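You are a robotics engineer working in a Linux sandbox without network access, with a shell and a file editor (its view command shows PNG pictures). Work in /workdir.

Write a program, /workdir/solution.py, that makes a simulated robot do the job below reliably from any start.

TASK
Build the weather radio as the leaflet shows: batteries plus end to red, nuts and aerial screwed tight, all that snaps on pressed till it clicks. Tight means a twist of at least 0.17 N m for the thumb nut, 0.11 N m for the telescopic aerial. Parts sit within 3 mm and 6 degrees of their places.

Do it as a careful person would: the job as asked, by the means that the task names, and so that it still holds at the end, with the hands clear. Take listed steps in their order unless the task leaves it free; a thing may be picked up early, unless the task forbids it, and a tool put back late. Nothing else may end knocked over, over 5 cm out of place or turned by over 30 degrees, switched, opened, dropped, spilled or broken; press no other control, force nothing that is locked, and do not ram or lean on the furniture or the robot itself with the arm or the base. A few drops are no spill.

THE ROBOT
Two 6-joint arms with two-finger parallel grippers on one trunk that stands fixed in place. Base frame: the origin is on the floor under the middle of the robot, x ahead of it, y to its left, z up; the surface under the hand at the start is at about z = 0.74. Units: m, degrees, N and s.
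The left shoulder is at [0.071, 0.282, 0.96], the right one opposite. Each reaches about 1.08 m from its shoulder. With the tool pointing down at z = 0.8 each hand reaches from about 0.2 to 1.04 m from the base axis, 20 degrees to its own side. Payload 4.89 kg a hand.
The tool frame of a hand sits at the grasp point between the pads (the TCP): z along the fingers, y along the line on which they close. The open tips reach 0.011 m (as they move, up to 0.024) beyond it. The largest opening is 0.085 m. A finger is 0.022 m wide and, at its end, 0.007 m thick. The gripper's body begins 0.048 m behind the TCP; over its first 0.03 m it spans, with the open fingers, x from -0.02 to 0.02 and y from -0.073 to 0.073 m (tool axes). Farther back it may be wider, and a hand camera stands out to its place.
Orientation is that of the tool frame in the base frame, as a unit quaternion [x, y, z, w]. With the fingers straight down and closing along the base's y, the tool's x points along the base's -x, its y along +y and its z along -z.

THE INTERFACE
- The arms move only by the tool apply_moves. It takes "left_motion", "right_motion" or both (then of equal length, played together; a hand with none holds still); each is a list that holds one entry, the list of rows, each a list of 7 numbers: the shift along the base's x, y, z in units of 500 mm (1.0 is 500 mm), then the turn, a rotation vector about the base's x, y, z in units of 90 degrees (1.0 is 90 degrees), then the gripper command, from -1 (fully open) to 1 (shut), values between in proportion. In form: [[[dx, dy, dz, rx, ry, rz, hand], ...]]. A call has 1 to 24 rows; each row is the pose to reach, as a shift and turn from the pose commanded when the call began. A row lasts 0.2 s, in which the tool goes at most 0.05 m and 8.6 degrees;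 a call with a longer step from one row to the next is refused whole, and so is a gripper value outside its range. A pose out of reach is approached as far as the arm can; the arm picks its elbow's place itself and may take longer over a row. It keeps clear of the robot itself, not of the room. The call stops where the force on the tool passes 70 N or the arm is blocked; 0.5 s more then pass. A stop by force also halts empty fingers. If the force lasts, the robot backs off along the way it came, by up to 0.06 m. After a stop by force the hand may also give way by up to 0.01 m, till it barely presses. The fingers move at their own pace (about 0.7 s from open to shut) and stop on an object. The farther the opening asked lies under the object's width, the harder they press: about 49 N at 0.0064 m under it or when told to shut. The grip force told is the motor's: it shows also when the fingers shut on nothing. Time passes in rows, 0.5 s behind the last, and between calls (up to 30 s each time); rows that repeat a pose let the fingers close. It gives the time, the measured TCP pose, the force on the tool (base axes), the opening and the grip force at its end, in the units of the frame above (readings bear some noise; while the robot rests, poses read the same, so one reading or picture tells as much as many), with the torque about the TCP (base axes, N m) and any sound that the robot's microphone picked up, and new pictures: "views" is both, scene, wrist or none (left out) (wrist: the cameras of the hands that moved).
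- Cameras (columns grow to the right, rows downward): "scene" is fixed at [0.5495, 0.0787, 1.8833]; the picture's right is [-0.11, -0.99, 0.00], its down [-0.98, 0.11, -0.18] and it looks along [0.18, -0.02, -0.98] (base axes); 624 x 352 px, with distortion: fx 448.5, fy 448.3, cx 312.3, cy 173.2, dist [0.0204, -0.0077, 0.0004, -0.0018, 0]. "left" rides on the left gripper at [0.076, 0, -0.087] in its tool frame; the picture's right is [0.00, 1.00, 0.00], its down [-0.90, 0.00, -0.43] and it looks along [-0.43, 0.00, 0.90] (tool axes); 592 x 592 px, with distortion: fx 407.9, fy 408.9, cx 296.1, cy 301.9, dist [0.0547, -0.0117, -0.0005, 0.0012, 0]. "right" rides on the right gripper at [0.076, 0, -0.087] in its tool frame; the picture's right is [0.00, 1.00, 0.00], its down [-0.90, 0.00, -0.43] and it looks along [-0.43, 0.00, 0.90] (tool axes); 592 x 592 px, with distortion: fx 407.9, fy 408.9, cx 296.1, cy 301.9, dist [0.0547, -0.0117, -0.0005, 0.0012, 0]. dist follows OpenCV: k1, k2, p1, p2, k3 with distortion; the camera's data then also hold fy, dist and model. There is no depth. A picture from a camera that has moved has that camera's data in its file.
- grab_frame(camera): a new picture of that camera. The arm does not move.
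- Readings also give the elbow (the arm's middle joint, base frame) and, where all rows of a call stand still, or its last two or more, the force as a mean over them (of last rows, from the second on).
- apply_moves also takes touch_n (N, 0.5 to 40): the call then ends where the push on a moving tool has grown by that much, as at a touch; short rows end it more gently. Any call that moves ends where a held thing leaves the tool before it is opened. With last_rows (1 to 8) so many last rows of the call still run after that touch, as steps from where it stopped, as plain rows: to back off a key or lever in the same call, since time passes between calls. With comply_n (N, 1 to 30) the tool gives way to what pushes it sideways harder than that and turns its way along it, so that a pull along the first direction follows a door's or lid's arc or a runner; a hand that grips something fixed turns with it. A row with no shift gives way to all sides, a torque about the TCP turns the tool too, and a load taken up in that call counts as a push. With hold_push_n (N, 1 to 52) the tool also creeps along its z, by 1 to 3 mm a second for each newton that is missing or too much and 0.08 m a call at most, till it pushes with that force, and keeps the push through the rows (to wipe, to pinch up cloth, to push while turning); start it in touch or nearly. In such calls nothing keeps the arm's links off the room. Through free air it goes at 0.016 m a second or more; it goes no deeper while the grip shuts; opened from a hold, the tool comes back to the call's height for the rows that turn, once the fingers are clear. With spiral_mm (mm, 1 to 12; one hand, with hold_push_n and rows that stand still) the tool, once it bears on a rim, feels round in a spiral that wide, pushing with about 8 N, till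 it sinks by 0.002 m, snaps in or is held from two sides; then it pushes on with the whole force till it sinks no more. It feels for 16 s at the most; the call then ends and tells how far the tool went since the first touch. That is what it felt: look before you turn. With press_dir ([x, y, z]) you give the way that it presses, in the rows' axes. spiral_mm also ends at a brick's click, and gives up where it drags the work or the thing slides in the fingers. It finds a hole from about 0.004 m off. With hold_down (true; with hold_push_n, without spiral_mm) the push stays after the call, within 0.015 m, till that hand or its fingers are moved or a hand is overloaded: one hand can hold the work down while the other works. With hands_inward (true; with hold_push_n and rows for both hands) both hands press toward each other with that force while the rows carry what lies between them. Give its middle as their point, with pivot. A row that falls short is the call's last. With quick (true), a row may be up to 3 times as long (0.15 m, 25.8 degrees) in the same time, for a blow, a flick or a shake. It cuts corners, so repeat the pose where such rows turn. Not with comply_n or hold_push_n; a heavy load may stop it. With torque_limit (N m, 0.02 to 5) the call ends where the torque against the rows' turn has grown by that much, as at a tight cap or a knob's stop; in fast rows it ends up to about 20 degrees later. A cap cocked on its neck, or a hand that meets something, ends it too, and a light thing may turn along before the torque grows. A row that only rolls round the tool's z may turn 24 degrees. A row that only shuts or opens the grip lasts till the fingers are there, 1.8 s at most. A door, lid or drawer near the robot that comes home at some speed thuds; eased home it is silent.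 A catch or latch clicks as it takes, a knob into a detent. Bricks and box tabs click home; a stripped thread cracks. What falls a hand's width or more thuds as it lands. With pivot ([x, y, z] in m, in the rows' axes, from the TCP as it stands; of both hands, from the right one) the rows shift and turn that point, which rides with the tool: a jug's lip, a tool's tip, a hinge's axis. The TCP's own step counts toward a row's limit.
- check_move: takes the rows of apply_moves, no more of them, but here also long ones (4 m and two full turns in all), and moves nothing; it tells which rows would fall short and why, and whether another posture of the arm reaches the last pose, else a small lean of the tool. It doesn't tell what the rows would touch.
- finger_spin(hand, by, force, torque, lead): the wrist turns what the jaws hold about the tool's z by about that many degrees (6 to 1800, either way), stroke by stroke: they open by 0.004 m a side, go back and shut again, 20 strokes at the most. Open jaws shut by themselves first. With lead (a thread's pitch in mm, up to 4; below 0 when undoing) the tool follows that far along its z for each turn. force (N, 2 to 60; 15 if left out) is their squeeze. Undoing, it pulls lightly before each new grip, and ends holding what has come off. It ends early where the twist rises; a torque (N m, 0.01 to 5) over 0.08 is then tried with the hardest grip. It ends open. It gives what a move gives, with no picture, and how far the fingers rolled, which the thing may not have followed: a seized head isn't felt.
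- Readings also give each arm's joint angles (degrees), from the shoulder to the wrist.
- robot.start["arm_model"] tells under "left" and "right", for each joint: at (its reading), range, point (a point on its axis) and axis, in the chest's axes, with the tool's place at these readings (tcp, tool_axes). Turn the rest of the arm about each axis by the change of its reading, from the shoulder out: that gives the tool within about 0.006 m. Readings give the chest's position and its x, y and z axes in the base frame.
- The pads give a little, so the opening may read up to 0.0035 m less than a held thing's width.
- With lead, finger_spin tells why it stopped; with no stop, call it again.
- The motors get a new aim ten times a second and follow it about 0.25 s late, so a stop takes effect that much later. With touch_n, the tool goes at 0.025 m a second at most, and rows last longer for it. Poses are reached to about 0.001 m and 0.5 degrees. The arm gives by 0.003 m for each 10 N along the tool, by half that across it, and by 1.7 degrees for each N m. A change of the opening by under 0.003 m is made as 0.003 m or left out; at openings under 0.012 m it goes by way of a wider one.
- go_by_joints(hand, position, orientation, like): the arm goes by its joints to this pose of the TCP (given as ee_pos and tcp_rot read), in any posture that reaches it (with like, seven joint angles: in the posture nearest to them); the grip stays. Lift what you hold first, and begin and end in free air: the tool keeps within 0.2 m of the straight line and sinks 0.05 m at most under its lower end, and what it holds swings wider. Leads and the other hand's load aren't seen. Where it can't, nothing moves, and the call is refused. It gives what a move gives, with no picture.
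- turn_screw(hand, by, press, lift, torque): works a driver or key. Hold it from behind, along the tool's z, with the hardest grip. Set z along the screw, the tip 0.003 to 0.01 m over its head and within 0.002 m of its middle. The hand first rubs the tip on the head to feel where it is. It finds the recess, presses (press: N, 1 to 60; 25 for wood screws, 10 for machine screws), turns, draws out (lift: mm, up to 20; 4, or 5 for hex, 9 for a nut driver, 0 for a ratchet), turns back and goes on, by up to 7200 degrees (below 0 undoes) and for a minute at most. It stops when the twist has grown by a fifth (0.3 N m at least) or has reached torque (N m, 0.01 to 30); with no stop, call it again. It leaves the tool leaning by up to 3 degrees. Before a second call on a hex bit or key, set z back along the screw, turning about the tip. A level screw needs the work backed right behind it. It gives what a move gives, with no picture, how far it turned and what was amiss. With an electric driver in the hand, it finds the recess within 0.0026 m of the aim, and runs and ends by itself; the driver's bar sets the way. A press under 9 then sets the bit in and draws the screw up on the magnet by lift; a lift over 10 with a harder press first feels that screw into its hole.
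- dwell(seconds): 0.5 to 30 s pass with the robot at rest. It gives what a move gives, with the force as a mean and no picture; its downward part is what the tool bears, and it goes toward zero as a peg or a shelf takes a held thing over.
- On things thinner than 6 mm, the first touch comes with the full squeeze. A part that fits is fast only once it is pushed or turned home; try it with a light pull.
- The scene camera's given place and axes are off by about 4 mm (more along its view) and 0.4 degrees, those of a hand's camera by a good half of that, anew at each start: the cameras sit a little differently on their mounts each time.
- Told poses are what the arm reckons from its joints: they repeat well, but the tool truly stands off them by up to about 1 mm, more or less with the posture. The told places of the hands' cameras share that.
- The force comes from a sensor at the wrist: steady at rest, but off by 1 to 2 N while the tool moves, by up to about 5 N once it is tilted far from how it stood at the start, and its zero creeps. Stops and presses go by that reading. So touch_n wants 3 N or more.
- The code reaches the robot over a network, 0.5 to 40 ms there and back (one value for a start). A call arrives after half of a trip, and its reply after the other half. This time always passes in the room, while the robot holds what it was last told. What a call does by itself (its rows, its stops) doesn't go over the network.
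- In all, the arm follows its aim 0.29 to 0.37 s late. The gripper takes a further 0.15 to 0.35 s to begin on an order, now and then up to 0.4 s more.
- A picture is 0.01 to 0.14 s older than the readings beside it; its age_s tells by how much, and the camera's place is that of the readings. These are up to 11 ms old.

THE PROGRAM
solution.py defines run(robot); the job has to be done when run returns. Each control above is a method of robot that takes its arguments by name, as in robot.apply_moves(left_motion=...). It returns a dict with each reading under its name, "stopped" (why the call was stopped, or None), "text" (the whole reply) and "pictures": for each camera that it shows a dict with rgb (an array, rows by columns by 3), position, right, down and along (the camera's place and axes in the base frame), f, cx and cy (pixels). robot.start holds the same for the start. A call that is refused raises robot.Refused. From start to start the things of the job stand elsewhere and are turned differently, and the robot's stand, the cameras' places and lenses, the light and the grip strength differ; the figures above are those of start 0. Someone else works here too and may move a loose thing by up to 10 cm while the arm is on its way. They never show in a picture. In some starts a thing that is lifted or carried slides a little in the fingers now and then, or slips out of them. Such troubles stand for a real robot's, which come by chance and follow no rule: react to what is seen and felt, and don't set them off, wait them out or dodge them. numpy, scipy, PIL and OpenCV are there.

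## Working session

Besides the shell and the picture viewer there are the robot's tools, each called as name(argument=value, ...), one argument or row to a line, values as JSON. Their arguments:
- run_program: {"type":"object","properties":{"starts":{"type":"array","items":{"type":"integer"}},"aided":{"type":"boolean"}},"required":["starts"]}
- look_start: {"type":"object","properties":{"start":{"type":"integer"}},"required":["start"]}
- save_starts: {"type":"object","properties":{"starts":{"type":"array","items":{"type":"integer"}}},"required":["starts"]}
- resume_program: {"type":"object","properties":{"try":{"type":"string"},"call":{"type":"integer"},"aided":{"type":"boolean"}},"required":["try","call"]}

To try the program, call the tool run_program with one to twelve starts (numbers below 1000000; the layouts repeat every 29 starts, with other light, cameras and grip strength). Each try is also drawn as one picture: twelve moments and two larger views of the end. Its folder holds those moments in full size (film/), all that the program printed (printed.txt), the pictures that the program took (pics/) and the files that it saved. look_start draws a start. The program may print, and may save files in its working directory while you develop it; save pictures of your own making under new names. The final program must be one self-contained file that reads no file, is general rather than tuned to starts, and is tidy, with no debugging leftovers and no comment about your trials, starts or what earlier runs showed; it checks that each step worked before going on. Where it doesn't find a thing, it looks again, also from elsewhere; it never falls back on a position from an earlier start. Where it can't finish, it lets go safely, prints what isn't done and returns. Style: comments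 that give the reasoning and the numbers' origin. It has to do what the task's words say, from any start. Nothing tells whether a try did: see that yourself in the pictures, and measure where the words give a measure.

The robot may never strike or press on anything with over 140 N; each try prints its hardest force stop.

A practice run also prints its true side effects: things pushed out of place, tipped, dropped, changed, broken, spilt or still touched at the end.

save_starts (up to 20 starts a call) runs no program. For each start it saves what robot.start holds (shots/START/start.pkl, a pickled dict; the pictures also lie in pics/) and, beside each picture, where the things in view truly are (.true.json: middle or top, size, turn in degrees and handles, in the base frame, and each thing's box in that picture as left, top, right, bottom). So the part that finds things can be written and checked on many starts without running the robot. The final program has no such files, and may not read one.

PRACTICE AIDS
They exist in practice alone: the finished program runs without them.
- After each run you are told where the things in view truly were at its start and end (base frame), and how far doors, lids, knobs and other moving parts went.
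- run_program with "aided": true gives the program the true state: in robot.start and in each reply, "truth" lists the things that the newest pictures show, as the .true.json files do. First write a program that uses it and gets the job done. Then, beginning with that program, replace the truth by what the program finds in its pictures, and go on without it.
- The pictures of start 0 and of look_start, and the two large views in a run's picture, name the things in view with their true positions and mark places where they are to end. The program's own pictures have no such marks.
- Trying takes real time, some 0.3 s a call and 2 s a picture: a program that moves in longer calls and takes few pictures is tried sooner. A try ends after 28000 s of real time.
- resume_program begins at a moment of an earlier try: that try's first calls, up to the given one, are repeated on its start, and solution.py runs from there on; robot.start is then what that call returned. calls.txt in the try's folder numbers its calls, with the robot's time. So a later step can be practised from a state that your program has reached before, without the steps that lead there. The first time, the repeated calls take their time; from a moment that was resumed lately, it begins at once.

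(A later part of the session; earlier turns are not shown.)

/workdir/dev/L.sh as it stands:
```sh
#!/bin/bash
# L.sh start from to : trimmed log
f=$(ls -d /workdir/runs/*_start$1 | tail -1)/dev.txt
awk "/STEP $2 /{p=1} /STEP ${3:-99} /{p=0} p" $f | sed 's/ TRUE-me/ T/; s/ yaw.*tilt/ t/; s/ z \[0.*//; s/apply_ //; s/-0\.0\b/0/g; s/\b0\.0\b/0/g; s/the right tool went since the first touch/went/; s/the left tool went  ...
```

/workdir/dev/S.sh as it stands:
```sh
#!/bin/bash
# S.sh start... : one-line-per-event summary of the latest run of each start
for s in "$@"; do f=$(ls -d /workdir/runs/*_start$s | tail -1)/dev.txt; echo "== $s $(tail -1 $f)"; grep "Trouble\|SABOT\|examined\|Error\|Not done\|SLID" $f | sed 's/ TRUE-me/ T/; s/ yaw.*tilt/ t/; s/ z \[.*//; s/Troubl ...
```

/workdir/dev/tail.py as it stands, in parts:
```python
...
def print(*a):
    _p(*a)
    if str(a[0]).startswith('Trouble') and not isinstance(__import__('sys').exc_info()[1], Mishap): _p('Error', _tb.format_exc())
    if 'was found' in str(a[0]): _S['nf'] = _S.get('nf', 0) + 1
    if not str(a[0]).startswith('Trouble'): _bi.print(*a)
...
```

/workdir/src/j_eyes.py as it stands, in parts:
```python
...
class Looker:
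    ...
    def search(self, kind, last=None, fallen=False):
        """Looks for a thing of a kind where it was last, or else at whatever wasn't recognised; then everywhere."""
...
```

run_program(
  starts=[149,152,154,155,156,158,159,160,161,163,164,165],
  aided=true,
)

```text
start 149: the program ran to its end; ended at 1433 s after 587 calls; force stops 0; side effects: none; picture: runs/027_start149/film.png
truly, at the start (base frame, m): radio chassis middle [0.808, -0.12, 0.769], turned -80.0 degrees; loudspeaker middle [0.779, -0.353, 0.756], turned -90.0 degrees; dynamo middle [0.786, -0.514, 0.766], turned 145.0 degrees; tuner board middle [0.789, 0.139, 0.76], turned -93.0 degrees; radio panel middle [0.957, 0.251, 0.754], turned -165.0 degrees; ferrite rod middle [0.705, -0.495, 0.748], turned -137.0 degrees; radio battery middle [0.983, -0.241, 0.753], turned 122.0 degrees; radio battery middle [0.923, -0.537, 0.753], turned 64.0 degrees; radio battery middle [0.858, -0.413, 0.758], turned -173.0 degrees; battery lid middle [1.071, -0.439, 0.752], turned 65.0 degrees; thumb nut middle [0.672, -0.014, 0.748], turned 112.0 degrees; thumb nut middle [0.996, -0.305, 0.748], turned 147.0 degrees; telescopic aerial middle [0.698, -0.422, 0.815], turned -89.0 degrees; small knob middle [0.783, 0.238, 0.749], turned -174.0 degrees; small knob middle [0.687, 0.253, 0.749], turned 57.0 degrees; tuning knob middle [0.659, -0.113, 0.749], turned -154.0 degrees
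truly, at the end (base frame, m): radio chassis middle [0.79, -0.116, 0.769], turned -80.0 degrees; radio panel middle [0.783, -0.078, 0.796], turned -80.0 degrees; battery lid middle [0.808, -0.216, 0.789], turned 100.0 degrees; thumb nut middle [0.758, 0.002, 0.794], turned 67.0 degrees; thumb nut middle [0.785, -0.163, 0.794], turned 175.0 degrees; telescopic aerial middle [0.83, 0.015, 0.853], turned -162.0 degrees; small knob middle [0.736, -0.074, 0.796], turned 152.0 degrees; small knob middle [0.728, -0.031, 0.796], turned 98.0 degrees; tuning knob middle [0.745, -0.123, 0.796], turned -93.0 degrees; winding crank middle [0.831, -0.141, 0.802], turned -81.0 degrees; lamp dome middle [0.741, -0.171, 0.799], turned 178.0 degrees; parts rest middle [0.696, -0.364, 0.75], turned -89.0 degrees
The radio is built.

start 152: the program ran to its end; ended at 1465 s after 603 calls; force stops 0; side effects: none; picture: runs/027_start152/film.png
truly, at the start (base frame, m): radio chassis middle [0.848, 0.047, 0.769], turned -90.0 degrees; loudspeaker middle [0.713, -0.146, 0.756], turned -115.0 degrees; dynamo middle [0.721, -0.346, 0.766], turned 118.0 degrees; tuner board middle [0.73, 0.37, 0.76], turned -79.0 degrees; radio panel middle [0.887, 0.314, 0.754], turned 98.0 degrees; ferrite rod middle [0.859, -0.147, 0.748], turned 163.0 degrees; radio battery middle [0.84, -0.214, 0.758], turned 0.0 degrees; radio battery middle [0.797, -0.391, 0.753], turned 0.0 degrees; radio battery middle [0.976, 0.078, 0.753], turned -177.0 degrees; battery lid middle [0.952, -0.276, 0.752], turned 7.0 degrees; thumb nut middle [0.599, -0.121, 0.748], turned -73.0 degrees; thumb nut middle [0.758, -0.216, 0.748], turned -161.0 degrees; telescopic aerial middle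 [0.639, -0.353, 0.815], turned -88.0 degrees; small knob middle [0.635, 0.385, 0.749], turned 167.0 degrees; small knob middle [0.733, 0.038, 0.749], turned -126.0 degrees; tuning knob middle [0.627, 0.105, 0.749], turned -121.0 degrees
truly, at the end (base frame, m): radio chassis middle [0.823, 0.046, 0.769], turned -92.0 degrees; radio panel middle [0.823, 0.085, 0.796], turned -92.0 degrees; battery lid middle [0.82, -0.055, 0.789], turned 88.0 degrees; thumb nut middle [0.816, 0.169, 0.794], turned -57.0 degrees; thumb nut middle [0.809, 0.002, 0.794], turned -162.0 degrees; telescopic aerial middle [0.889, 0.166, 0.853], turned -131.0 degrees; small knob middle [0.779, 0.1, 0.796], turned 105.0 degrees; small knob middle [0.781, 0.143, 0.796], turned -83.0 degrees; tuning knob middle [0.777, 0.05, 0.796], turned 176.0 degrees; winding crank middle [0.858, 0.015, 0.802], turned -91.0 degrees; lamp dome middle [0.763, 0.004, 0.799], turned -4.0 degrees; parts rest middle [0.638, -0.295, 0.75], turned -88.0 degrees; check valve middle [0.68, -0.675, 0.751], turned -90.0 degrees; pump knob middle [0.76, -0.58, 0.754], turned -90.0 degrees
The radio is built.

start 154: the program ran to its end; ended at 1644 s after 680 calls; force stops 0; side effects: none; picture: runs/027_start154/film.png
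truly, at the start (base frame, m): radio chassis middle [0.939, 0.035, 0.769], turned -84.0 degrees; loudspeaker middle [0.776, -0.161, 0.756], turned -7.0 degrees; dynamo middle [0.812, -0.348, 0.766], turned 41.0 degrees; tuner board middle [0.745, 0.227, 0.76], turned -100.0 degrees; radio panel middle [0.941, 0.332, 0.754], turned 65.0 degrees; ferrite rod middle [0.792, -0.272, 0.748], turned -167.0 degrees; radio battery middle [0.937, -0.346, 0.753], turned -138.0 degrees; radio battery middle [0.885, -0.208, 0.758], turned -1.0 degrees; radio battery middle [0.7, -0.148, 0.753], turned 55.0 degrees; battery lid middle [1.093, -0.304, 0.752], turned 55.0 degrees; thumb nut middle [0.802, 0.058, 0.748], turned -66.0 degrees; thumb nut middle [0.68, -0.429, 0.748], turned -87.0 degrees; telescopic aerial middle [0.677, -0.345, 0.815], turned -104.0 degrees; small knob middle [0.815, 0.13, 0.749], turned 107.0 degrees; small knob middle [0.68, 0.163, 0.749], turned 82.0 degrees; tuning knob middle [0.79, -0.034, 0.749], turned -86.0 degrees
truly, at the end (base frame, m): radio chassis middle [0.82, 0.053, 0.769], turned -83.0 degrees; radio panel middle [0.815, 0.091, 0.796], turned -83.0 degrees; battery lid middle [0.832, -0.048, 0.789], turned 96.0 degrees; thumb nut middle [0.795, 0.173, 0.794], turned -54.0 degrees; thumb nut middle [0.812, 0.007, 0.794], turned -72.0 degrees; telescopic aerial middle [0.868, 0.181, 0.853], turned 58.0 degrees; small knob middle [0.764, 0.142, 0.796], turned 158.0 degrees; small knob middle [0.769, 0.099, 0.796], turned 59.0 degrees; tuning knob middle [0.774, 0.049, 0.796], turned -38.0 degrees; winding crank middle [0.86, 0.027, 0.802], turned -76.0 degrees; lamp dome middle [0.767, 0.001, 0.799], turned 39.0 degrees; parts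 rest middle [0.691, -0.289, 0.75], turned -104.0 degrees
The radio is built.

start 155: the program ran to its end; ended at 1431 s after 590 calls; force stops 0; side effects: none; picture: runs/027_start155/film.png
truly, at the start (base frame, m): radio chassis middle [0.815, 0.095, 0.769], turned -90.0 degrees; loudspeaker middle [0.747, -0.115, 0.756], turned -115.0 degrees; dynamo middle [0.748, -0.243, 0.766], turned 120.0 degrees; tuner board middle [0.62, 0.215, 0.76], turned 91.0 degrees; radio panel middle [0.884, 0.358, 0.754], turned 3.0 degrees; ferrite rod middle [0.697, -0.326, 0.748], turned 15.0 degrees; radio battery middle [0.976, -0.076, 0.753], turned -24.0 degrees; radio battery middle [0.945, 0.082, 0.753], turned 128.0 degrees; radio battery middle [0.867, -0.297, 0.753], turned -134.0 degrees; battery lid middle [0.984, -0.232, 0.752], turned -31.0 degrees; thumb nut middle [0.696, 0.247, 0.748], turned -71.0 degrees; thumb nut middle [0.652, -0.077, 0.748], turned 19.0 degrees; telescopic aerial middle [0.663, -0.248, 0.815], turned -83.0 degrees; small knob middle [0.712, 0.322, 0.749], turned 128.0 degrees; small knob middle [0.633, 0.025, 0.749], turned 148.0 degrees; tuning knob middle [0.678, 0.085, 0.749], turned 16.0 degrees
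truly, at the end (base frame, m): radio chassis middle [0.816, 0.095, 0.769], turned -90.0 degrees; radio panel middle [0.816, 0.134, 0.796], turned -90.0 degrees; battery lid middle [0.815, -0.006, 0.789], turned -90.0 degrees; thumb nut middle [0.805, 0.217, 0.794], turned -83.0 degrees; thumb nut middle [0.802, 0.05, 0.794], turned -10.0 degrees; telescopic aerial middle [0.878, 0.217, 0.853], turned -92.0 degrees; small knob middle [0.771, 0.19, 0.796], turned 158.0 degrees; small knob middle [0.77, 0.147, 0.796], turned 133.0 degrees; tuning knob middle [0.769, 0.097, 0.796], turned -45.0 degrees; winding crank middle [0.852, 0.064, 0.802], turned -90.0 degrees; lamp dome middle [0.758, 0.051, 0.799], turned -148.0 degrees; check valve middle [0.68, -0.575, 0.751], turned -90.0 degrees; pump knob middle [0.76, -0.48, 0.754], turned -90.0 degrees; gasket middle [0.675, -0.675, 0.757], turned -90.0 degrees
The radio is built.

start 156: the program ran to its end; ended at 1603 s after 659 calls; force stops 1, the hardest at 77 N; side effects: none; picture: runs/027_start156/film.png
truly, at the start (base frame, m): radio chassis middle [0.917, -0.029, 0.769], turned 91.0 degrees; loudspeaker middle [0.739, -0.111, 0.756], turned 171.0 degrees; dynamo middle [0.912, -0.232, 0.766], turned -68.0 degrees; tuner board middle [0.728, 0.37, 0.76], turned -78.0 degrees; radio panel middle [0.888, 0.284, 0.754], turned 0.0 degrees; ferrite rod middle [0.761, -0.464, 0.748], turned -153.0 degrees; radio battery middle [0.677, -0.131, 0.753], turned -88.0 degrees; radio battery middle [0.765, -0.278, 0.755], turned 158.0 degrees; radio battery middle [0.731, -0.386, 0.753], turned -96.0 degrees; battery lid middle [0.999, -0.367, 0.752], turned -63.0 degrees; thumb nut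 middle [0.731, -0.451, 0.748], turned 136.0 degrees; thumb nut middle [0.628, -0.083, 0.748], turned -92.0 degrees; telescopic aerial middle [0.652, -0.346, 0.815], turned -78.0 degrees; small knob middle [0.615, 0.123, 0.749], turned -20.0 degrees; small knob middle [0.726, 0.2, 0.749], turned -176.0 degrees; tuning knob middle [0.672, 0.127, 0.749], turned 133.0 degrees
truly, at the end (base frame, m): radio chassis middle [0.816, 0.019, 0.769], turned 81.0 degrees; radio panel middle [0.811, -0.02, 0.796], turned 81.0 degrees; battery lid middle [0.833, 0.119, 0.789], turned -100.0 degrees; thumb nut middle [0.807, -0.103, 0.794], turned 129.0 degrees; thumb nut middle [0.837, 0.061, 0.794], turned -103.0 degrees; telescopic aerial middle [0.735, -0.091, 0.853], turned -94.0 degrees; small knob middle [0.847, -0.083, 0.796], turned -22.0 degrees; small knob middle [0.854, -0.041, 0.796], turned 119.0 degrees; tuning knob middle [0.862, 0.009, 0.796], turned 54.0 degrees; winding crank middle [0.786, 0.056, 0.802], turned 83.0 degrees; lamp dome middle [0.882, 0.053, 0.799], turned 75.0 degrees; parts rest middle [0.64, -0.29, 0.75], turned -78.0 degrees; check valve middle [0.68, -0.675, 0.751], turned -90.0 degrees; pump knob middle [0.76, -0.58, 0.754], turned -90.0 degrees
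The radio is built.

start 158: the program ran to its end; ended at 1464 s after 614 calls; force stops 1, the hardest at 109 N; side effects: none; picture: runs/027_start158/film.png
truly, at the start (base frame, m): radio chassis middle [0.841, 0.071, 0.769], turned 2.0 degrees; loudspeaker middle [0.734, -0.22, 0.756], turned 52.0 degrees; dynamo middle [0.736, -0.321, 0.766], turned -145.0 degrees; tuner board middle [0.711, 0.307, 0.76], turned -86.0 degrees; radio panel middle [0.889, 0.322, 0.754], turned -97.0 degrees; ferrite rod middle [0.629, -0.041, 0.748], turned -3.0 degrees; radio battery middle [0.839, -0.234, 0.758], turned 4.0 degrees; radio battery middle [0.71, -0.444, 0.753], turned 19.0 degrees; radio battery middle [0.957, -0.099, 0.753], turned -55.0 degrees; battery lid middle [1.001, -0.302, 0.752], turned -84.0 degrees; thumb nut middle [0.637, 0.041, 0.748], turned -52.0 degrees; thumb nut middle [0.696, -0.108, 0.748], turned -142.0 degrees; telescopic aerial middle [0.636, -0.302, 0.815], turned -96.0 degrees; small knob middle [0.73, 0.196, 0.749], turned 41.0 degrees; small knob middle [0.753, -0.099, 0.749], turned -103.0 degrees; tuning knob middle [0.885, -0.058, 0.749], turned -41.0 degrees
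truly, at the end (base frame, m): radio chassis middle [0.774, 0.09, 0.769], turned 2.0 degrees; radio panel middle [0.735, 0.089, 0.796], turned 2.0 degrees; battery lid middle [0.875, 0.093, 0.789], turned 2.0 degrees; thumb nut middle [0.652, 0.076, 0.794], turned -55.0 degrees; thumb nut middle [0.819, 0.079, 0.794], turned -154.0 degrees; telescopic aerial middle [0.65, 0.149, 0.853], turned -101.0 degrees; small knob middle [0.68, 0.041, 0.796], turned 118.0 degrees; small knob middle [0.723, 0.043, 0.796], turned -87.0 degrees; tuning knob middle [0.773, 0.045, 0.796], turned -48.0 degrees; winding crank middle [0.803, 0.127, 0.802], turned 1.0 degrees; lamp dome middle [0.82, 0.033, 0.799], turned 80.0 degrees; parts rest middle [0.642, -0.244, 0.75], turned -96.0 degrees; check valve middle [0.68, -0.675, 0.751], turned -90.0 degrees; pump knob middle [0.76, -0.58, 0.754], turned -90.0 degrees
The radio is built.

start 159: the program ran to its end; ended at 1848 s after 770 calls; force stops 0; side effects: none; picture: runs/027_start159/film.png
truly, at the start (base frame, m): radio chassis middle [0.898, -0.03, 0.769], turned -92.0 degrees; loudspeaker middle [0.752, -0.103, 0.756], turned -81.0 degrees; dynamo middle [0.788, -0.376, 0.766], turned 105.0 degrees; tuner board middle [0.76, 0.288, 0.76], turned 90.0 degrees; radio panel middle [0.952, 0.295, 0.754], turned -74.0 degrees; ferrite rod middle [0.771, -0.292, 0.748], turned 5.0 degrees; radio battery middle [1.021, 0.037, 0.753], turned -76.0 degrees; radio battery middle [0.925, -0.319, 0.758], turned -83.0 degrees; radio battery middle [0.861, -0.433, 0.753], turned -152.0 degrees; battery lid middle [1.085, -0.335, 0.752], turned 174.0 degrees; thumb nut middle [0.773, -0.033, 0.748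], turned -153.0 degrees; thumb nut middle [0.714, -0.008, 0.748], turned 14.0 degrees; telescopic aerial middle [0.688, -0.317, 0.815], turned -86.0 degrees; small knob middle [0.666, 0.306, 0.749], turned -179.0 degrees; small knob middle [0.68, 0.113, 0.749], turned 21.0 degrees; tuning knob middle [0.647, 0.02, 0.749], turned -151.0 degrees
truly, at the end (base frame, m): radio chassis middle [0.832, -0.026, 0.769], turned -83.0 degrees; radio panel middle [0.828, 0.012, 0.796], turned -83.0 degrees; battery lid middle [0.845, -0.127, 0.789], turned -83.0 degrees; thumb nut middle [0.825, -0.073, 0.794], turned -157.0 degrees; thumb nut middle [0.807, 0.093, 0.794], turned 40.0 degrees; telescopic aerial middle [0.879, 0.102, 0.853], turned -123.0 degrees; small knob middle [0.781, 0.019, 0.796], turned 113.0 degrees; small knob middle [0.775, 0.062, 0.796], turned 73.0 degrees; tuning knob middle [0.787, -0.03, 0.796], turned -114.0 degrees; winding crank middle [0.873, -0.053, 0.802], turned -82.0 degrees; lamp dome middle [0.781, -0.077, 0.799], turned 99.0 degrees; parts rest middle [0.684, -0.259, 0.75], turned -86.0 degrees
The radio is built.

start 160: the program ran to its end; ended at 1384 s after 555 calls; force stops 0; side effects: none; picture: runs/027_start160/film.png
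truly, at the start (base frame, m): radio chassis middle [0.802, -0.034, 0.769], turned -94.0 degrees; loudspeaker middle [0.738, -0.267, 0.756], turned -93.0 degrees; dynamo middle [0.94, -0.245, 0.766], turned 26.0 degrees; tuner board middle [0.68, 0.347, 0.76], turned -170.0 degrees; radio panel middle [0.861, 0.24, 0.754], turned -92.0 degrees; ferrite rod middle [0.649, -0.471, 0.748], turned 46.0 degrees; radio battery middle [0.811, -0.465, 0.753], turned 15.0 degrees; radio battery middle [0.64, -0.006, 0.753], turned 110.0 degrees; radio battery middle [0.729, -0.382, 0.753], turned -78.0 degrees; battery lid middle [1.039, -0.381, 0.752], turned 5.0 degrees; thumb nut middle [0.727, 0.19, 0.748], turned -176.0 degrees; thumb nut middle [0.621, -0.071, 0.748], turned -48.0 degrees; telescopic aerial middle [0.636, -0.398, 0.815], turned -99.0 degrees; small knob middle [0.939, 0.1, 0.749], turned 72.0 degrees; small knob middle [0.636, -0.142, 0.749], turned 94.0 degrees; tuning knob middle [0.657, 0.256, 0.749], turned -126.0 degrees
truly, at the end (base frame, m): radio chassis middle [0.795, -0.035, 0.769], turned -95.0 degrees; radio panel middle [0.798, 0.003, 0.796], turned -95.0 degrees; battery lid middle [0.787, -0.136, 0.789], turned 85.0 degrees; thumb nut middle [0.794, 0.088, 0.794], turned 169.0 degrees; thumb nut middle [0.778, -0.079, 0.794], turned -78.0 degrees; telescopic aerial middle [0.867, 0.082, 0.853], turned 124.0 degrees; small knob middle [0.754, 0.02, 0.796], turned 21.0 degrees; small knob middle [0.758, 0.063, 0.796], turned 102.0 degrees; tuning knob middle [0.749, -0.029, 0.796], turned 157.0 degrees; winding crank middle [0.828, -0.069, 0.802], turned -95.0 degrees; lamp dome middle [0.733, -0.075, 0.799], turned 19.0 degrees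; parts rest middle [0.645, -0.341, 0.75], turned -99.0 degrees
The radio is built.

start 161: the program ran to its end; ended at 1515 s after 608 calls; force stops 0; side effects: none; picture: runs/027_start161/film.png
truly, at the start (base frame, m): radio chassis middle [0.806, -0.031, 0.769], turned -88.0 degrees; loudspeaker middle [0.958, -0.17, 0.756], turned -54.0 degrees; dynamo middle [0.683, -0.129, 0.766], turned 88.0 degrees; tuner board middle [0.659, 0.274, 0.76], turned -59.0 degrees; radio panel middle [0.884, 0.26, 0.754], turned -86.0 degrees; ferrite rod middle [0.817, -0.336, 0.754], turned -74.0 degrees; radio battery middle [0.958, -0.256, 0.753], turned -168.0 degrees; radio battery middle [0.94, -0.066, 0.753], turned -91.0 degrees; radio battery middle [0.773, -0.437, 0.753], turned 162.0 degrees; battery lid middle [0.966, -0.422, 0.752], turned -169.0 degrees; thumb nut middle [0.719, -0.278, 0.748], turned 65.0 degrees; thumb nut middle [0.699, -0.21, 0.748], turned 35.0 degrees; telescopic aerial middle [0.645, -0.413, 0.815], turned -87.0 degrees; small knob middle [0.755, 0.158, 0.749], turned -57.0 degrees; small knob middle [0.647, 0.008, 0.749], turned 64.0 degrees; tuning knob middle [0.619, -0.115, 0.749], turned -3.0 degrees
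truly, at the end (base frame, m): radio chassis middle [0.805, -0.03, 0.769], turned -88.0 degrees; radio panel middle [0.804, 0.009, 0.796], turned -88.0 degrees; battery lid middle [0.809, -0.131, 0.789], turned -88.0 degrees; thumb nut middle [0.79, 0.092, 0.794], turned 85.0 degrees; thumb nut middle [0.794, -0.075, 0.794], turned 35.0 degrees; telescopic aerial middle [0.863, 0.094, 0.853], turned 142.0 degrees; small knob middle [0.758, 0.02, 0.796], turned -56.0 degrees; small knob middle [0.757, 0.063, 0.796], turned 127.0 degrees; tuning knob middle [0.759, -0.03, 0.796], turned 42.0 degrees; winding crank middle [0.842, -0.059, 0.802], turned -87.0 degrees; lamp dome middle [0.748, -0.077, 0.799], turned -100.0 degrees; parts rest middle [0.642, -0.355, 0.75], turned -87.0 degrees
The radio is built.

start 163: the program ran to its end; ended at 1487 s after 603 calls; force stops 0; side effects: none; picture: runs/027_start163/film.png
truly, at the start (base frame, m): radio chassis middle [0.802, -0.004, 0.769], turned -89.0 degrees; loudspeaker middle [0.694, -0.427, 0.756], turned -56.0 degrees; dynamo middle [0.738, -0.296, 0.766], turned 167.0 degrees; tuner board middle [0.701, 0.283, 0.76], turned -66.0 degrees; radio panel middle [0.901, 0.311, 0.754], turned -76.0 degrees; ferrite rod middle [0.597, -0.374, 0.748], turned 86.0 degrees; radio battery middle [0.751, -0.401, 0.753], turned -63.0 degrees; radio battery middle [1.078, -0.282, 0.753], turned 80.0 degrees; radio battery middle [0.708, -0.229, 0.753], turned -93.0 degrees; battery lid middle [0.972, -0.298, 0.752], turned -10.0 degrees; thumb nut middle [0.662, 0.035, 0.748], turned -44.0 degrees; thumb nut middle [0.681, -0.14, 0.748], turned -157.0 degrees; telescopic aerial middle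 [0.648, -0.328, 0.815], turned -90.0 degrees; small knob middle [0.939, -0.034, 0.749], turned 89.0 degrees; small knob middle [0.967, 0.102, 0.749], turned 166.0 degrees; tuning knob middle [0.753, -0.195, 0.749], turned -98.0 degrees
truly, at the end (base frame, m): radio chassis middle [0.802, -0.002, 0.769], turned -89.0 degrees; radio panel middle [0.801, 0.037, 0.796], turned -89.0 degrees; battery lid middle [0.804, -0.104, 0.789], turned -89.0 degrees; thumb nut middle [0.789, 0.119, 0.794], turned -56.0 degrees; thumb nut middle [0.79, -0.048, 0.794], turned -162.0 degrees; telescopic aerial middle [0.862, 0.121, 0.853], turned -129.0 degrees; small knob middle [0.755, 0.048, 0.796], turned 1.0 degrees; small knob middle [0.755, 0.091, 0.796], turned -163.0 degrees; tuning knob middle [0.756, -0.002, 0.796], turned 18.0 degrees; winding crank middle [0.838, -0.032, 0.802], turned -88.0 degrees; lamp dome middle [0.745, -0.048, 0.799], turned -47.0 degrees; parts rest middle [0.648, -0.27, 0.75], turned -90.0 degrees; check valve middle [0.68, -0.675, 0.751], turned -90.0 degrees
The radio is built.

start 164: the program ran to its end; ended at 1431 s after 586 calls; force stops 0; side effects: none; picture: runs/027_start164/film.png
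truly, at the start (base frame, m): radio chassis middle [0.815, 0.095, 0.769], turned -90.0 degrees; loudspeaker middle [0.767, -0.328, 0.756], turned 2.0 degrees; dynamo middle [0.737, -0.172, 0.766], turned 54.0 degrees; tuner board middle [0.687, 0.386, 0.76], turned -76.0 degrees; radio panel middle [0.921, 0.371, 0.754], turned -95.0 degrees; ferrite rod middle [0.752, -0.109, 0.748], turned 179.0 degrees; radio battery middle [0.739, -0.263, 0.753], turned 22.0 degrees; radio battery middle [0.84, -0.166, 0.758], turned 0.0 degrees; radio battery middle [0.876, -0.344, 0.753], turned -24.0 degrees; battery lid middle [1.009, -0.193, 0.752], turned 67.0 degrees; thumb nut middle [0.974, 0.132, 0.748], turned 165.0 degrees; thumb nut middle [0.667, 0.0, 0.748], turned -137.0 degrees; telescopic aerial middle [0.648, -0.228, 0.815], turned -90.0 degrees; small knob middle [0.66, -0.056, 0.749], turned -25.0 degrees; small knob middle [0.963, 0.083, 0.749], turned -79.0 degrees; tuning knob middle [0.697, 0.084, 0.749], turned -176.0 degrees
truly, at the end (base frame, m): radio chassis middle [0.817, 0.095, 0.769], turned -91.0 degrees; radio panel middle [0.818, 0.133, 0.796], turned -91.0 degrees; battery lid middle [0.816, -0.006, 0.789], turned 89.0 degrees; thumb nut middle [0.804, 0.05, 0.794], turned 179.0 degrees; thumb nut middle [0.807, 0.217, 0.794], turned -134.0 degrees; telescopic aerial middle [0.88, 0.217, 0.853], turned -57.0 degrees; small knob middle [0.772, 0.19, 0.796], turned 35.0 degrees; small knob middle [0.772, 0.147, 0.796], turned -125.0 degrees; tuning knob middle [0.771, 0.097, 0.796], turned 122.0 degrees; winding crank middle [0.854, 0.063, 0.802], turned -90.0 degrees; lamp dome middle [0.759, 0.05, 0.799], turned 7.0 degrees; check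 valve middle [0.68, -0.575, 0.751], turned -90.0 degrees; pump knob middle [0.76, -0.48, 0.754], turned -90.0 degrees; gasket middle [0.675, -0.675, 0.757], turned -90.0 degrees
The radio is built.

start 165: the program ran to its end; ended at 1337 s after 545 calls; force stops 0; side effects: none; picture: runs/027_start165/film.png
truly, at the start (base frame, m): radio chassis middle [0.81, 0.087, 0.769], turned -88.0 degrees; loudspeaker middle [0.932, -0.264, 0.756], turned -59.0 degrees; dynamo middle [0.712, -0.363, 0.766], turned -71.0 degrees; tuner board middle [0.738, 0.405, 0.76], turned 83.0 degrees; radio panel middle [0.885, 0.39, 0.754], turned -84.0 degrees; ferrite rod middle [0.759, -0.202, 0.748], turned -21.0 degrees; radio battery middle [0.952, 0.212, 0.753], turned 148.0 degrees; radio battery middle [0.737, -0.272, 0.753], turned 165.0 degrees; radio battery middle [0.849, -0.301, 0.753], turned -163.0 degrees; battery lid middle [0.968, -0.111, 0.752], turned 174.0 degrees; thumb nut middle [0.95, 0.008, 0.748], turned 42.0 degrees; thumb nut middle [0.631, 0.012, 0.748], turned -58.0 degrees; telescopic aerial middle [0.675, -0.201, 0.815], turned -78.0 degrees; small knob middle [0.717, 0.287, 0.749], turned -35.0 degrees; small knob middle [0.959, 0.122, 0.749], turned -99.0 degrees; tuning knob middle [0.631, 0.106, 0.749], turned 50.0 degrees
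truly, at the end (base frame, m): radio chassis middle [0.809, 0.084, 0.769], turned -88.0 degrees; radio panel middle [0.809, 0.123, 0.796], turned -88.0 degrees; battery lid middle [0.812, -0.018, 0.789], turned -88.0 degrees; thumb nut middle [0.798, 0.038, 0.794], turned 38.0 degrees; thumb nut middle [0.795, 0.205, 0.794], turned -44.0 degrees; telescopic aerial middle [0.868, 0.207, 0.853], turned -70.0 degrees; small knob middle [0.761, 0.178, 0.796], turned -3.0 degrees; small knob middle [0.762, 0.135, 0.796], turned -142.0 degrees; tuning knob middle [0.763, 0.085, 0.796], turned -12.0 degrees; winding crank middle [0.847, 0.053, 0.802], turned -87.0 degrees; lamp dome middle [0.753, 0.038, 0.799], turned 91.0 degrees; check valve middle [0.68, -0.575, 0.751], turned -90.0 degrees; gasket middle [0.675, -0.675, 0.757], turned -90.0 degrees
The radio is built.
```

```bash
cd /workdir; dev/S.sh 149 152 154 155 156 158 159 160 161 163 164 165; for s in 156 158; do grep -n -i -B12 -A12 "force on\|passed\|blocked" runs/027_start$s/dev.txt | sed 's/ TRUE-me/ T/; s/ yaw.*tilt/ t/; s/ z \[0.*//; s/apply_ //; s/-0\.0\b/0/g; s/\b0\.0\b/0/g; s/share //; s/  */ /g' | cut -c1-260; done
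```

```text
== 149 [587] END cpu 41
[234] SLID [-0.1 -0.4 -0.8][1.6 -0.3 0.1] T [1.0 0 -1.0] t 1
== 152 [603] END cpu 46
== 154 [680] END cpu 58
[53] ! thumb nut is not where it was.
[65] examined thumb nut True [0.783 0.151 0.748] up [0 0 1.0] T [0 -1.0 0] t 0
[219] ! battery slipped out of the fingers.
[231] examined battery True [0.939 -0.351 0.753] up [-1.0 0 0] T [1.0 1.0 0] t 80
[444] SLID [-0.6 -0.3 -2.7][0 0.1 0] T [0 1.0 0] t 0
[547] SLID [-0.4 2.7 0.6][0.2 1.1 -1.2] 
== 155 [590] END cpu 47
[142] ! battery is not where it was.
[154] examined battery True [0.946 0.005 0.753] up [-1.0 0 0] T [1.0 0 0] t 175
[189] SLID [-0.5 0 1.8][0.3 0 -0.1] T [1.0 1.0 0] t 168
[283] SLID [-0.6 0.2 -3.4][0 0 0] T [1.0 1.0 1.0] t 1
[525] SLID [-0.4 -0.1 -2.2][0 0.3 0] 
== 156 [659] END cpu 49
[88] ! radio is not where it was.
[104] examined chassis True [0.836 -0.017 0.768] up [0 0 1.0] T [-1.0 1.0 1.0] t 0
[211] SLID [0.3 -0.6 -1.3][0 -1.4 0.1] T [-1.0 0 -1.0] t 3
[414] ! tuning knob does not click.
== 158 [614] END cpu 45
[220] SLID [0.3 -0.1 0.7][-0.3 0 0] T [0 0 1.0] t 15
[279] SLID [0.5 0.6 0.4][0 0 -0.1] T [0 0 1.0] t 1
[470] SLID [-0.2 0.4 1.7][0.7 -1.1 -0.4] T [1.0 1.0 2.0] t 2
[517] SLID [7.9 -0.2 3.3][0 0.7 0] 
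== 159 [770] END cpu 74
[163] ! loudspeaker slipped out of the fingers.
[175] examined loudspeaker False [0.812 0.039 0.767] up [-0.83 0.08 0.55] T [1.0 -1.0 -1.0] t 60
[185] examined loudspeaker True [0.812 0.039 0.767] up [-0.81 0.22 0.55] T [1.0 -1.0 -1.0] t 60
[203] ! loudspeaker is not where it was.
[218] SLID [-0.2 0.6 1.0][-1.8 5.3 0.6] T [1.0 -1.0 0] t 6
[302] SLID [-0.1 0 -1.4][0 0.2 0] T [0 -1.0 0] t 7
[581] ! crank slipped out of the fingers.
[591] examined crank True [0.724 -0.005 0.749] up [-0.17 0.98 0] 
== 160 [555] END cpu 41
[162] SLID [0.1 0.3 -1.7][0 -1.2 0] T [0 1.0 -2.0] t 1
== 161 [608] END cpu 48
[107] SLID [0.7 -0.5 0.1][0 0 -0.1] T [0 0 0] t 14
[446] ! bulb is not in the fingers as planned.
[450] ! bulb is not where it was.
[466] examined bulb False [1.051 -0.263 0.747] up [-1.0 0 0] 
[480] examined bulb False [1.042 -0.254 0.747] up [-1.0 0 0] 
[499] examined bulb True [0.624 -0.189 0.747] up [-1.0 0 0] 
== 163 [603] END cpu 44
[123] ! battery is not where it was.
[139] examined battery True [0.656 -0.4 0.753] up [-1.0 0 0] T [0 0 0] t 107
== 164 [586] END cpu 44
[145] SLID [0.2 0.7 0][0 0.2 0] T [0 2.0 0] t 4
[167] SLID [0 0.2 -1.5][0 -1.3 0] T [0 0 -1.0] t 0
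[247] ! thumb nut is not where it was.
[260] examined thumb nut True [0.691 -0.02 0.748] up [0 0 1.0] T [-1.0 1.0 0] t 0
[429] SLID [-0.2 -0.3 2.0][0.5 -0.9 -0.3] 
== 165 [545] END cpu 41
[448] SLID [0.9 -0.1 1.7][0 -0.7 0] 
[454] SLID [0.9 -0.1 1.7][0 -0.6 0] 
[481] SLID [-0.3 0.1 -3.6][0 1.1 0] 
339-[490] l {'hold_p': 6} at [852.6 -36.4 819.1] F [0.4 0.7 -0.3] tz 0.02 w 0.0221 | 
340-[491] l {'hold_p': 6} at [852.9 -36.3 818.8] F [-3.9 2.9 6.3] tz 0.02 w 0.0221 | 
341-[493] eased z 819.6 F [-0.5 -0.3 0.4]
342-[493] lowered True [0.7 0.2 0.6][0 0.6 -0.3] F [-0.2 -0.3 -0.8] []
343-[496] refit chassis 1 0.68 [0.2 0.1 0][0 0 0] 
344-[496] inspect small knob 0.95 [1.2 0.6 -0.5][0.1 0.7 0] T [0 0 0] t 0
345-[496] approach small knob l lean 12 w 0 open 0 cost 0.1 at [0.852 -0.034 0.838]
346-[498] refit chassis 1 0.73 [0.3 -0.7 0][0 0 0.1] 
347-[500] l {'touch_': 4} at [853.1 -35.0 830.9] F [0.7 -0.7 0.7] tz 0.03 w 0 | touch
348-[500] top high 0.5 z 830.9
349-[501] l {'hold_p': 15} at [852.8 -34.2 829.4] F [-2.6 3.1 14.3] tz 0 w 0 | 
350-[502] l {'hold_p': 25} at [852.8 -34.2 829.2] F [-3.2 2.9 24.5] tz 0.01 w 0 | 
351:[503] l {'hold_p': 35} at [852.8 -34.4 829.8] F [-2.9 1.5 4.0] tz 0.01 w 0 | heard: snap; stops so far: 1, the hardest at 77 N; stopped in row 3 (left hand): the force on the tool passed its limit at 77 N (the readings are from after the stop); the command
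352-[504] l {} at [853.5 -34.8 830.0] F [-0.1 0.7 0.2] tz 0.02 w 0 | stops so far: 1, the hardest at 77 N
353-[504] eased z 830.0 F [0 0.9 0.4]
354-[505] l {} at [848.8 -18.1 907.7] F [0.7 -0.1 -1.5] tz 0.01 w 0 | stops so far: 1, the hardest at 77 N
355-[505] STEP 14 crank cpu 43 t 1257
356-[505] take crank r lean 42 w 44 open 66 cost 1.1 at [0.743 -0.202 0.766]
357-[506] l {} at [450.1 449.7 1050.4] F [1.0 0.1 0.3] tz 0.04 w 0 | stops so far: 1, the hardest at 77 N
358-[507] r {} at [743.8 -255.0 825.0] F [-0.1 -0.4 2.1] tz 0 w 0.0655 | stops so far: 1, the hardest at 77 N
359-[508] r {} at [743.6 -255.3 825.1] F [-0.5 -0.3 2.7] tz -0.03 w 0.0655 | stops so far: 1, the hardest at 77 N
360-[508] refit crank 1 0.85 [0.2 -2.6 0][0 0 -0.4] 
361-[509] r {'touch_': 6} at [743.4 -228.6 792.6] F [0 -1.2 2.1] tz 0.03 w 0.0655 | stops so far: 1, the hardest at 77 N
362-[510] r {} at [743.5 -228.7 792.6] F [-0.3 -1.0 2.2] tz 0 w 0.0655 | stops so far: 1, the hardest at 77 N
363-[510] refit crank 2 0.81 [0.1 0.2 0][0 0 0] 
189-[287] eased z 817.9 F [2.5 3.7 1.7]
190-[287] lowered True [0.5 1.3 0][-1.6 0 0.1] F [3.0 3.8 2.2] []
191-[290] refit chassis 1 0.70 [-0.4 0.4 0][0 0 0] 
192-[290] inspect lid 0.96 [0.7 -0.7 1.0][-2.0 0.3 0.2] T [2.0 0 1.0] t 2
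193-[290] approach lid l lean 0 w 0 open 0 cost 0 at [0.874 0.093 0.835]
194-[293] refit chassis 1 0.78 [1.4 -1.0 0][0 0 -0.3] 
195-[295] l {'touch_': 4} at [876.4 92.0 828.8] F [0.2 -0.2 1.4] tz 0.03 w 0 | touch
196-[295] top high 1.4 z 828.8
197-[296] l {'hold_p': 15} at [876.4 92.0 828.6] F [-0.7 0.5 14.4] tz 0.03 w 0 | 
198-[297] l {'hold_p': 25} at [876.4 92.0 828.6] F [-2.6 0.9 26.1] tz 0.02 w 0 | 
199-[298] l {'hold_p': 35} at [876.5 91.9 828.5] F [-4.3 1.7 34.6] tz 0.01 w 0 | 
200-[299] l {'hold_p': 45} at [876.7 91.9 828.5] F [-6.9 2.4 45.0] tz -0.02 w 0 | 
201:[300] l {'hold_p': 52} at [875.7 92.0 826.2] F [1.3 0.1 2.2] tz 0.04 w 0 | heard: snap; stops so far: 1, the hardest at 109 N; stopped in row 4 (left hand): the force on the tool passed its limit at 109 N (the readings are from after the stop); the command
202-[300] eased z 826.2 F [1.0 0.2 1.8]
203-[301] l {} at [875.7 92.0 906.1] F [-0.1 -0.9 0.5] tz 0.02 w 0 | stops so far: 1, the hardest at 109 N
204-[301] STEP 9 thumb nut cpu 36 t 541
205-[301] take thumb nut l lean 0 w 25 open 47 cost 0 at [0.771 0.285 0.768]
206-[302] l {} at [770.8 285.2 847.2] F [0.4 -0.4 0.4] tz 0.03 w 0.0468 | stops so far: 1, the hardest at 109 N
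207-[303] l {} at [770.8 285.1 847.1] F [0.1 -0.3 0.5] tz 0.03 w 0.0468 | stops so far: 1, the hardest at 109 N
208-[303] refit thumb nut 1 0.92 [0.9 -0.6 0][0 0 0] T [0 1.0 0] t 0
209-[304] l {'touch_': 6} at [771.9 284.9 802.9] F [0 -0.9 0.6] tz 0.04 w 0.0468 | stops so far: 1, the hardest at 109 N
210-[305] l {} at [771.9 284.9 803.1] F [0.2 -0.9 0.4] tz 0.03 w 0.0468 | stops so far: 1, the hardest at 109 N
211-[305] refit thumb nut 2 0.87 [-0.4 0.2 0][0 0 0] T [1.0 0 0] t 0
212-[306] l {'touch_': 6} at [771.8 284.2 767.6] F [0.1 0.5 1.3] tz 0.04 w 0.0468 | stops so far: 1, the hardest at 109 N
213-[307] l {} at [771.7 284.2 767.6] F [0 0.1 1.1] tz 0.04 w 0.0244 | stops so far: 1, the hardest at 109 N
```

```bash
cd /workdir; W=170 dev/L.sh 156 11 12 | cut -c1-150; W=150 dev/L.sh 156 13 14 | sed -n '7,30p'; W=150 dev/L.sh 158 8 9
```

```text
[381] STEP 11 tuning knob cpu 40 t 1042
[381] take tuning knob l lean 0 w 34 open 56 cost 0 at [0.672 0.127 0.766]
[383] refit tuning knob 1 0.93 [-1.0 -0.1 0][0 0 0.2] T [0 0 1.0] t 0
[385] refit tuning knob 2 0.91 [-0.2 0 0][0 0 3.0] T [1.0 0 1.0] t 0
[387] gripped 33.5 F [1.2 0.1 -0.1]
[388] sight 0.68 [0.3 -0.1 0][0 0 0] T [1.0 0 1.0] t 0
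[389] insert tuning knob l lean 0 w 34 open 56 cost 0.1 at [0.862 0.01 0.816]
[392] sight 0.80 [0 0 0.3][0 0.1 0] T [0 -1.0 0] t 0
[392] refit chassis 1 0.71 [0.4 0.2 0][0 0 0] 
[395] l {'touch_': 4} at [861.7 11.0 815.4] F [1.0 -0.4 1.0] tz 0.05 w 0.0335 | touch
[396] l {'hold_p': 6} at [861.7 10.9 815.3] F [0.2 0.5 6.8] tz 0.05 w 0.0335 | 
[398] eased z 816.2 F [-0.1 -0.3 0]
[398] lowered True [0 0.2 0.3][0.1 0 0] F [1.0 0 -0.2] []
[401] refit chassis 1 0.77 [0.3 0.1 0][0 0 0] 
[401] inspect tuning knob 0.91 [-0.4 0.5 -1.0][-0.3 1.6 0] T [0 -1.0 0] t 0
[401] approach tuning knob l lean 12 w 0 open 0 cost 0.1 at [0.862 0.015 0.838]
[403] refit chassis 1 0.70 [0.1 -1.1 0][0 0 0] 
[405] l {'touch_': 4} at [862.9 14.8 831.6] F [0.2 -0.3 1.0] tz 0.05 w 0 | touch
[405] top high 1.2 z 831.6
[406] l {'hold_p': 15} at [863.6 15.7 830.3] F [-3.7 3.8 15.3] tz 0.01 w 0 | 
[407] l {'hold_p': 25} at [863.6 15.9 829.8] F [-6.3 4.9 24.9] tz 0 w 0 | 
[408] l {'hold_p': 35} at [863.6 16.0 829.5] F [-7.5 6.8 35.6] tz -0.03 w 0 | 
[409] l {'hold_p': 45} at [863.6 16.0 829.3] F [-7.7 5.4 45.2] tz -0.01 w 0 | 
[410] l {'hold_p': 52} at [863.7 15.9 829.2] F [-9.1 5.9 51.8] tz 0 w 0 | 
[413] eased z 831.7 F [0.3 -0.7 0.2]
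[414] Trouble: the tuning knob does not click.
[414] RECOVER
[414] STEP 11 tuning knob cpu 41 t 1096
[414] take tuning knob l lean 0 w 34 open 56 cost 0.1 at [0.862 0.009 0.816]
[416] refit tuning knob 1 0.87 [-0.2 1.0 0][0 0 -0.4] T [1.0 -1.0 0] t 0
[418] refit tuning knob 2 0.81 [0 0.3 0][0 0 4.6] T [1.0 -1.0 0] t 0
[420] gripped 34.1 F [1.1 -0.6 -0.4]
[421] sight 0.61 [1.4 0 0.1][0 0 0] T [0 0 0] t 0
[422] insert tuning knob l lean 0 w 34 open 56 cost 0.1 at [0.862 0.009 0.816]
[424] sight 0.78 [-0.8 -0.3 0.6][0 0.3 0] T [0 -1.0 -1.0] t 0
[424] refit chassis 1 0.72 [-0.3 1.0 0][0 0 0] 
[427] l {'touch_': 4} at [862.0 9.8 815.5] F [1.1 0.5 1.3] tz 0.06 w 0.0341 | touch
[428] l {'hold_p': 6} at [862.8 9.9 815.6] F [-0.3 0.8 6.4] tz 0.04 w 0.0341 | 
[429] l {'hold_p': 8, 'spiral': 5} at [859.8 11.9 815.6] F [1.8 -1.9 0.3] tz 0.06 w 0.0341 | went: [-0.0031, 0.0021, 0.0002]; stopped in row 6 (left h
[430] l {'hold_p': 6} at [860.1 11.8 815.4] F [1.2 -0.4 5.7] tz 0.06 w 0.0341 | 
[432] eased z 815.6 F [0.7 -0.8 1.2]
[432] lowered True [1.4 2.6 0.1][-0.6 0.3 -0.4] F [1.8 -0.8 0.4] []
[435] refit chassis 1 0.75 [0.1 0 0][0 0 0.1] 
[435] inspect tuning knob 0.91 [0.8 2.3 -1.1][-0.3 2.2 0.1] T [-2.0 1.0 0] t 0
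[435] approach tuning knob l lean 12 w 0 open 0 cost 0.1 at [0.861 0.015 0.838]
[437] refit chassis 1 0.72 [0.4 -0.9 0][0 0 0] 
[439] l {'touch_': 4} at [861.5 14.8 831.6] F [0.6 -0.6 0.4] tz 0.03 w 0 | touch
[439] top high 1.3 z 831.6
[440] l {'hold_p': 15} at [861.9 14.8 831.1] F [-1.3 0.9 14.8] tz 0.02 w 0 | 
[441] l {'hold_p': 25} at [861.8 15.5 829.7] F [-2.8 2.2 24.7] tz -0.04 w 0 | heard: snap
[444] eased z 830.3 F [-0.1 0 -0.2]
[483] insert small knob l lean 15 w 22 open 44 cost 0.2 at [0.852 -0.038 0.819]
[486] sight 0.80 [-0.7 0.1 1.3][0 0.3 0] T [0 -1.0 0] t 0
[486] refit chassis 1 0.58 [0.1 1.7 0][0 0 0] 
[489] l {'touch_': 4} at [853.2 -36.1 827.6] F [0.2 0 -0.1] tz 0.02 w 0.0221 | touch
[490] l {'hold_p': 6} at [852.6 -36.4 819.1] F [0.4 0.7 -0.3] tz 0.02 w 0.0221 | 
[491] l {'hold_p': 6} at [852.9 -36.3 818.8] F [-3.9 2.9 6.3] tz 0.02 w 0.0221 | 
[493] eased z 819.6 F [-0.5 -0.3 0.4]
[493] lowered True [0.7 0.2 0.6][0 0.6 -0.3] F [-0.2 -0.3 -0.8] []
[496] refit chassis 1 0.68 [0.2 0.1 0][0 0 0] 
[496] inspect small knob 0.95 [1.2 0.6 -0.5][0.1 0.7 0] T [0 0 0] t 0
[496] approach small knob l lean 12 w 0 open 0 cost 0.1 at [0.852 -0.034 0.838]
[498] refit chassis 1 0.73 [0.3 -0.7 0][0 0 0.1] 
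[500] l {'touch_': 4} at [853.1 -35.0 830.9] F [0.7 -0.7 0.7] tz 0.03 w 0 | touch
[500] top high 0.5 z 830.9
[501] l {'hold_p': 15} at [852.8 -34.2 829.4] F [-2.6 3.1 14.3] tz 0 w 0 | 
[502] l {'hold_p': 25} at [852.8 -34.2 829.2] F [-3.2 2.9 24.5] tz 0.01 w 0 | 
[503] l {'hold_p': 35} at [852.8 -34.4 829.8] F [-2.9 1.5 4.0] tz 0.01 w 0 | heard: snap; stops so far: 1, the hardest at 77 N; stopped in row 3 (left
[504] l {} at [853.5 -34.8 830.0] F [-0.1 0.7 0.2] tz 0.02 w 0 | stops so far: 1, the hardest at 77 N
[504] eased z 830.0 F [0 0.9 0.4]
[505] l {} at [848.8 -18.1 907.7] F [0.7 -0.1 -1.5] tz 0.01 w 0 | stops so far: 1, the hardest at 77 N
[266] STEP 8 lid cpu 34 t 471
[266] take lid r lean 30 w 10 open 32 cost 0.6 at [0.995 -0.303 0.778]
[269] refit lid 1 0.93 [0.5 1.2 -0.1][0 0 -0.1] T [-1.0 -1.0 0] t 0
[271] refit lid 2 0.94 [0.1 0 -0.1][0 0 0] T [-1.0 -1.0 0] t 0
[273] gripped 10.0 F [-0.3 0.6 -1.1]
[274] sight 0.96 [-0.2 0.2 0.2][0 0 0] T [-1.0 0 0] t 0
[275] insert lid r lean 30 w 10 open 32 cost 0.6 at [0.876 0.087 0.817]
[279] sight 0.96 [0.5 0.6 0.4][0 0 -0.1] T [-1.0 -1.0 0] t 1
[279] SLID [0.5 0.6 0.4][0 0 -0.1] T [0 0 1.0] t 1
[279] refit chassis 1 0.62 [-0.8 -0.3 0][0 0 0.1] 
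[282] r {'touch_': 4} at [875.4 87.3 820.1] F [0.8 0.7 2.8] tz 0.05 w 0.01 | touch
[283] r {'hold_p': 6} at [875.3 87.1 820.0] F [1.7 1.1 4.5] tz 0.09 w 0.01 | 
[284] r {'hold_p': 8, 'spiral': 3} at [875.8 88.3 817.9] F [2.6 3.2 2.8] tz 0.07 w 0.01 | went: [0.0006, 0.0015, -0.0024]; stopped in row 6 (right han
[285] r {'hold_p': 20} at [875.8 88.2 817.9] F [0.7 4.1 18.8] tz -0.01 w 0.01 | 
[287] eased z 817.9 F [2.5 3.7 1.7]
[287] lowered True [0.5 1.3 0][-1.6 0 0.1] F [3.0 3.8 2.2] []
[290] refit chassis 1 0.70 [-0.4 0.4 0][0 0 0] 
[290] inspect lid 0.96 [0.7 -0.7 1.0][-2.0 0.3 0.2] T [2.0 0 1.0] t 2
[290] approach lid l lean 0 w 0 open 0 cost 0 at [0.874 0.093 0.835]
[293] refit chassis 1 0.78 [1.4 -1.0 0][0 0 -0.3] 
[295] l {'touch_': 4} at [876.4 92.0 828.8] F [0.2 -0.2 1.4] tz 0.03 w 0 | touch
[295] top high 1.4 z 828.8
[296] l {'hold_p': 15} at [876.4 92.0 828.6] F [-0.7 0.5 14.4] tz 0.03 w 0 | 
[297] l {'hold_p': 25} at [876.4 92.0 828.6] F [-2.6 0.9 26.1] tz 0.02 w 0 | 
[298] l {'hold_p': 35} at [876.5 91.9 828.5] F [-4.3 1.7 34.6] tz 0.01 w 0 | 
[299] l {'hold_p': 45} at [876.7 91.9 828.5] F [-6.9 2.4 45.0] tz -0.02 w 0 | 
[300] l {'hold_p': 52} at [875.7 92.0 826.2] F [1.3 0.1 2.2] tz 0.04 w 0 | heard: snap; stops so far: 1, the hardest at 109 N; stopped in row 4 (left 
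[300] eased z 826.2 F [1.0 0.2 1.8]
[301] l {} at [875.7 92.0 906.1] F [-0.1 -0.9 0.5] tz 0.02 w 0 | stops so far: 1, the hardest at 109 N
```

```bash
cd /workdir/dev; cat > a3.py <<'EOF'
import glob,re,collections
# force level at which each kind snapped, in grip or by press
res=collections.defaultdict(list)
for d in sorted(glob.glob('/workdir/runs/02[67]_start*')):
    kind=None; mode=''; high=None
    for l in open(d+'/dev.txt'):
        if m:=re.search(r'STEP \d+ (.*) cpu',l): kind=m[1]
        if ' insert ' in l: mode='g'
        if m:=re.search(r'top high (\S+)',l): mode='p'; high=m[1]
        if 'snap' in l and 'heard' in l:
            m=re.search(r"'hold_p': (\d+)",l); res[kind].append(f"{mode}{m[1] if m else '?'}"+(f'({high})' if mode=='p' else '')+('!' if 'passed' in l else ''))
for k,v in res.items(): print(k,' '.join(v))
EOF
python a3.py
```

```text
battery g17 g17 g17 g17 g17 g17 g8 g8 g8 g17 g17 g17 g17 g8 g17 g17 g17 g17 g17 g17 g17 g17 g17 g17 g17 g17 g17 g17 g17 g17 g17 g17 g17 g8 g17 g17 g17 g17 g17 g17 g17 g17 g17 g17 g17 g17 g6 g17 g17 g17 g17 g17 g17 g8 g17 g17 g17 g17 g17 g17
lid g20 g20 p25(0.6) g20 p35(-0.1) g20 g? g20 p35(-0.1) p25(-0.1) p35(-0.9) g20 p52(1.4)! g20 g20 g20 p25(0.1) g20 p25(-1.0)
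tuning knob p35(-0.6) p45(1.2) p45(-0.1) p35(-1.4) p35(0.7) p25(-0.1) p35(0.1) p35(-1.0) p35(-0.4) p35(0.0) p25(-0.8) p25(1.3) p25(-0.5) p35(-1.6) p35(-0.3) p35(-0.6) p35(-0.1) p25(-0.1) p25(-0.3)
small knob p35(-0.5) p15(-0.4) p25(0.9) p35(1.0) p35(-0.3) p35(-0.3) p25(-0.9) p15(-1.2) p35(0.9) p15(1.0) p25(0.5) p35(0.1) p25(0.8) p35(-0.5) p25(-0.7) p15(-0.4) p25(-0.5) p35(-0.6) p15(-0.6) p35(-0.9) p15(-0.8) p25(-0.7) p35(0.5)! p25(1.1) p25(-0.1) p25(-0.8) p25(-1.0) p15(-0.8) p25(-0.5) p25(-0.9) p35(-1.3) p25(-0.1) p25(0.0) p25(-0.2) p35(-0.3) p25(-0.4) p25(-0.7)
crank p35(-0.6) p35(2.3) p35(0.4) p25(-0.7) p35(-0.5) p35(-0.0) p25(-1.2) p25(-0.2) p35(-0.8) p35(-0.9) p25(0.1) p35(0.5) p15(0.5) p25(-1.2) p35(-0.2) p45(0.1) p25(-0.4) p25(-0.8)
bulb p25(1.3) p25(2.1) p25(1.0) p15(0.9) p25(2.0) p15(1.5) p25(0.6) p15(1.2) p25(1.6) p25(0.6) p25(1.7) p25(0.6) p15(-0.4) p25(0.6) p25(1.2) p15(1.4) p15(1.0) p15(0.9)
cap p15(0.5) p25(2.2) p15(0.4) p35(0.0) p25(1.7) p15(1.6) p25(-0.2) p25(0.6) p25(0.9) p25(0.2) p35(2.6) p15(1.0) p25(0.2) p15(0.3) p25(0.2) p25(0.9) p25(1.0) p25(0.7)
```

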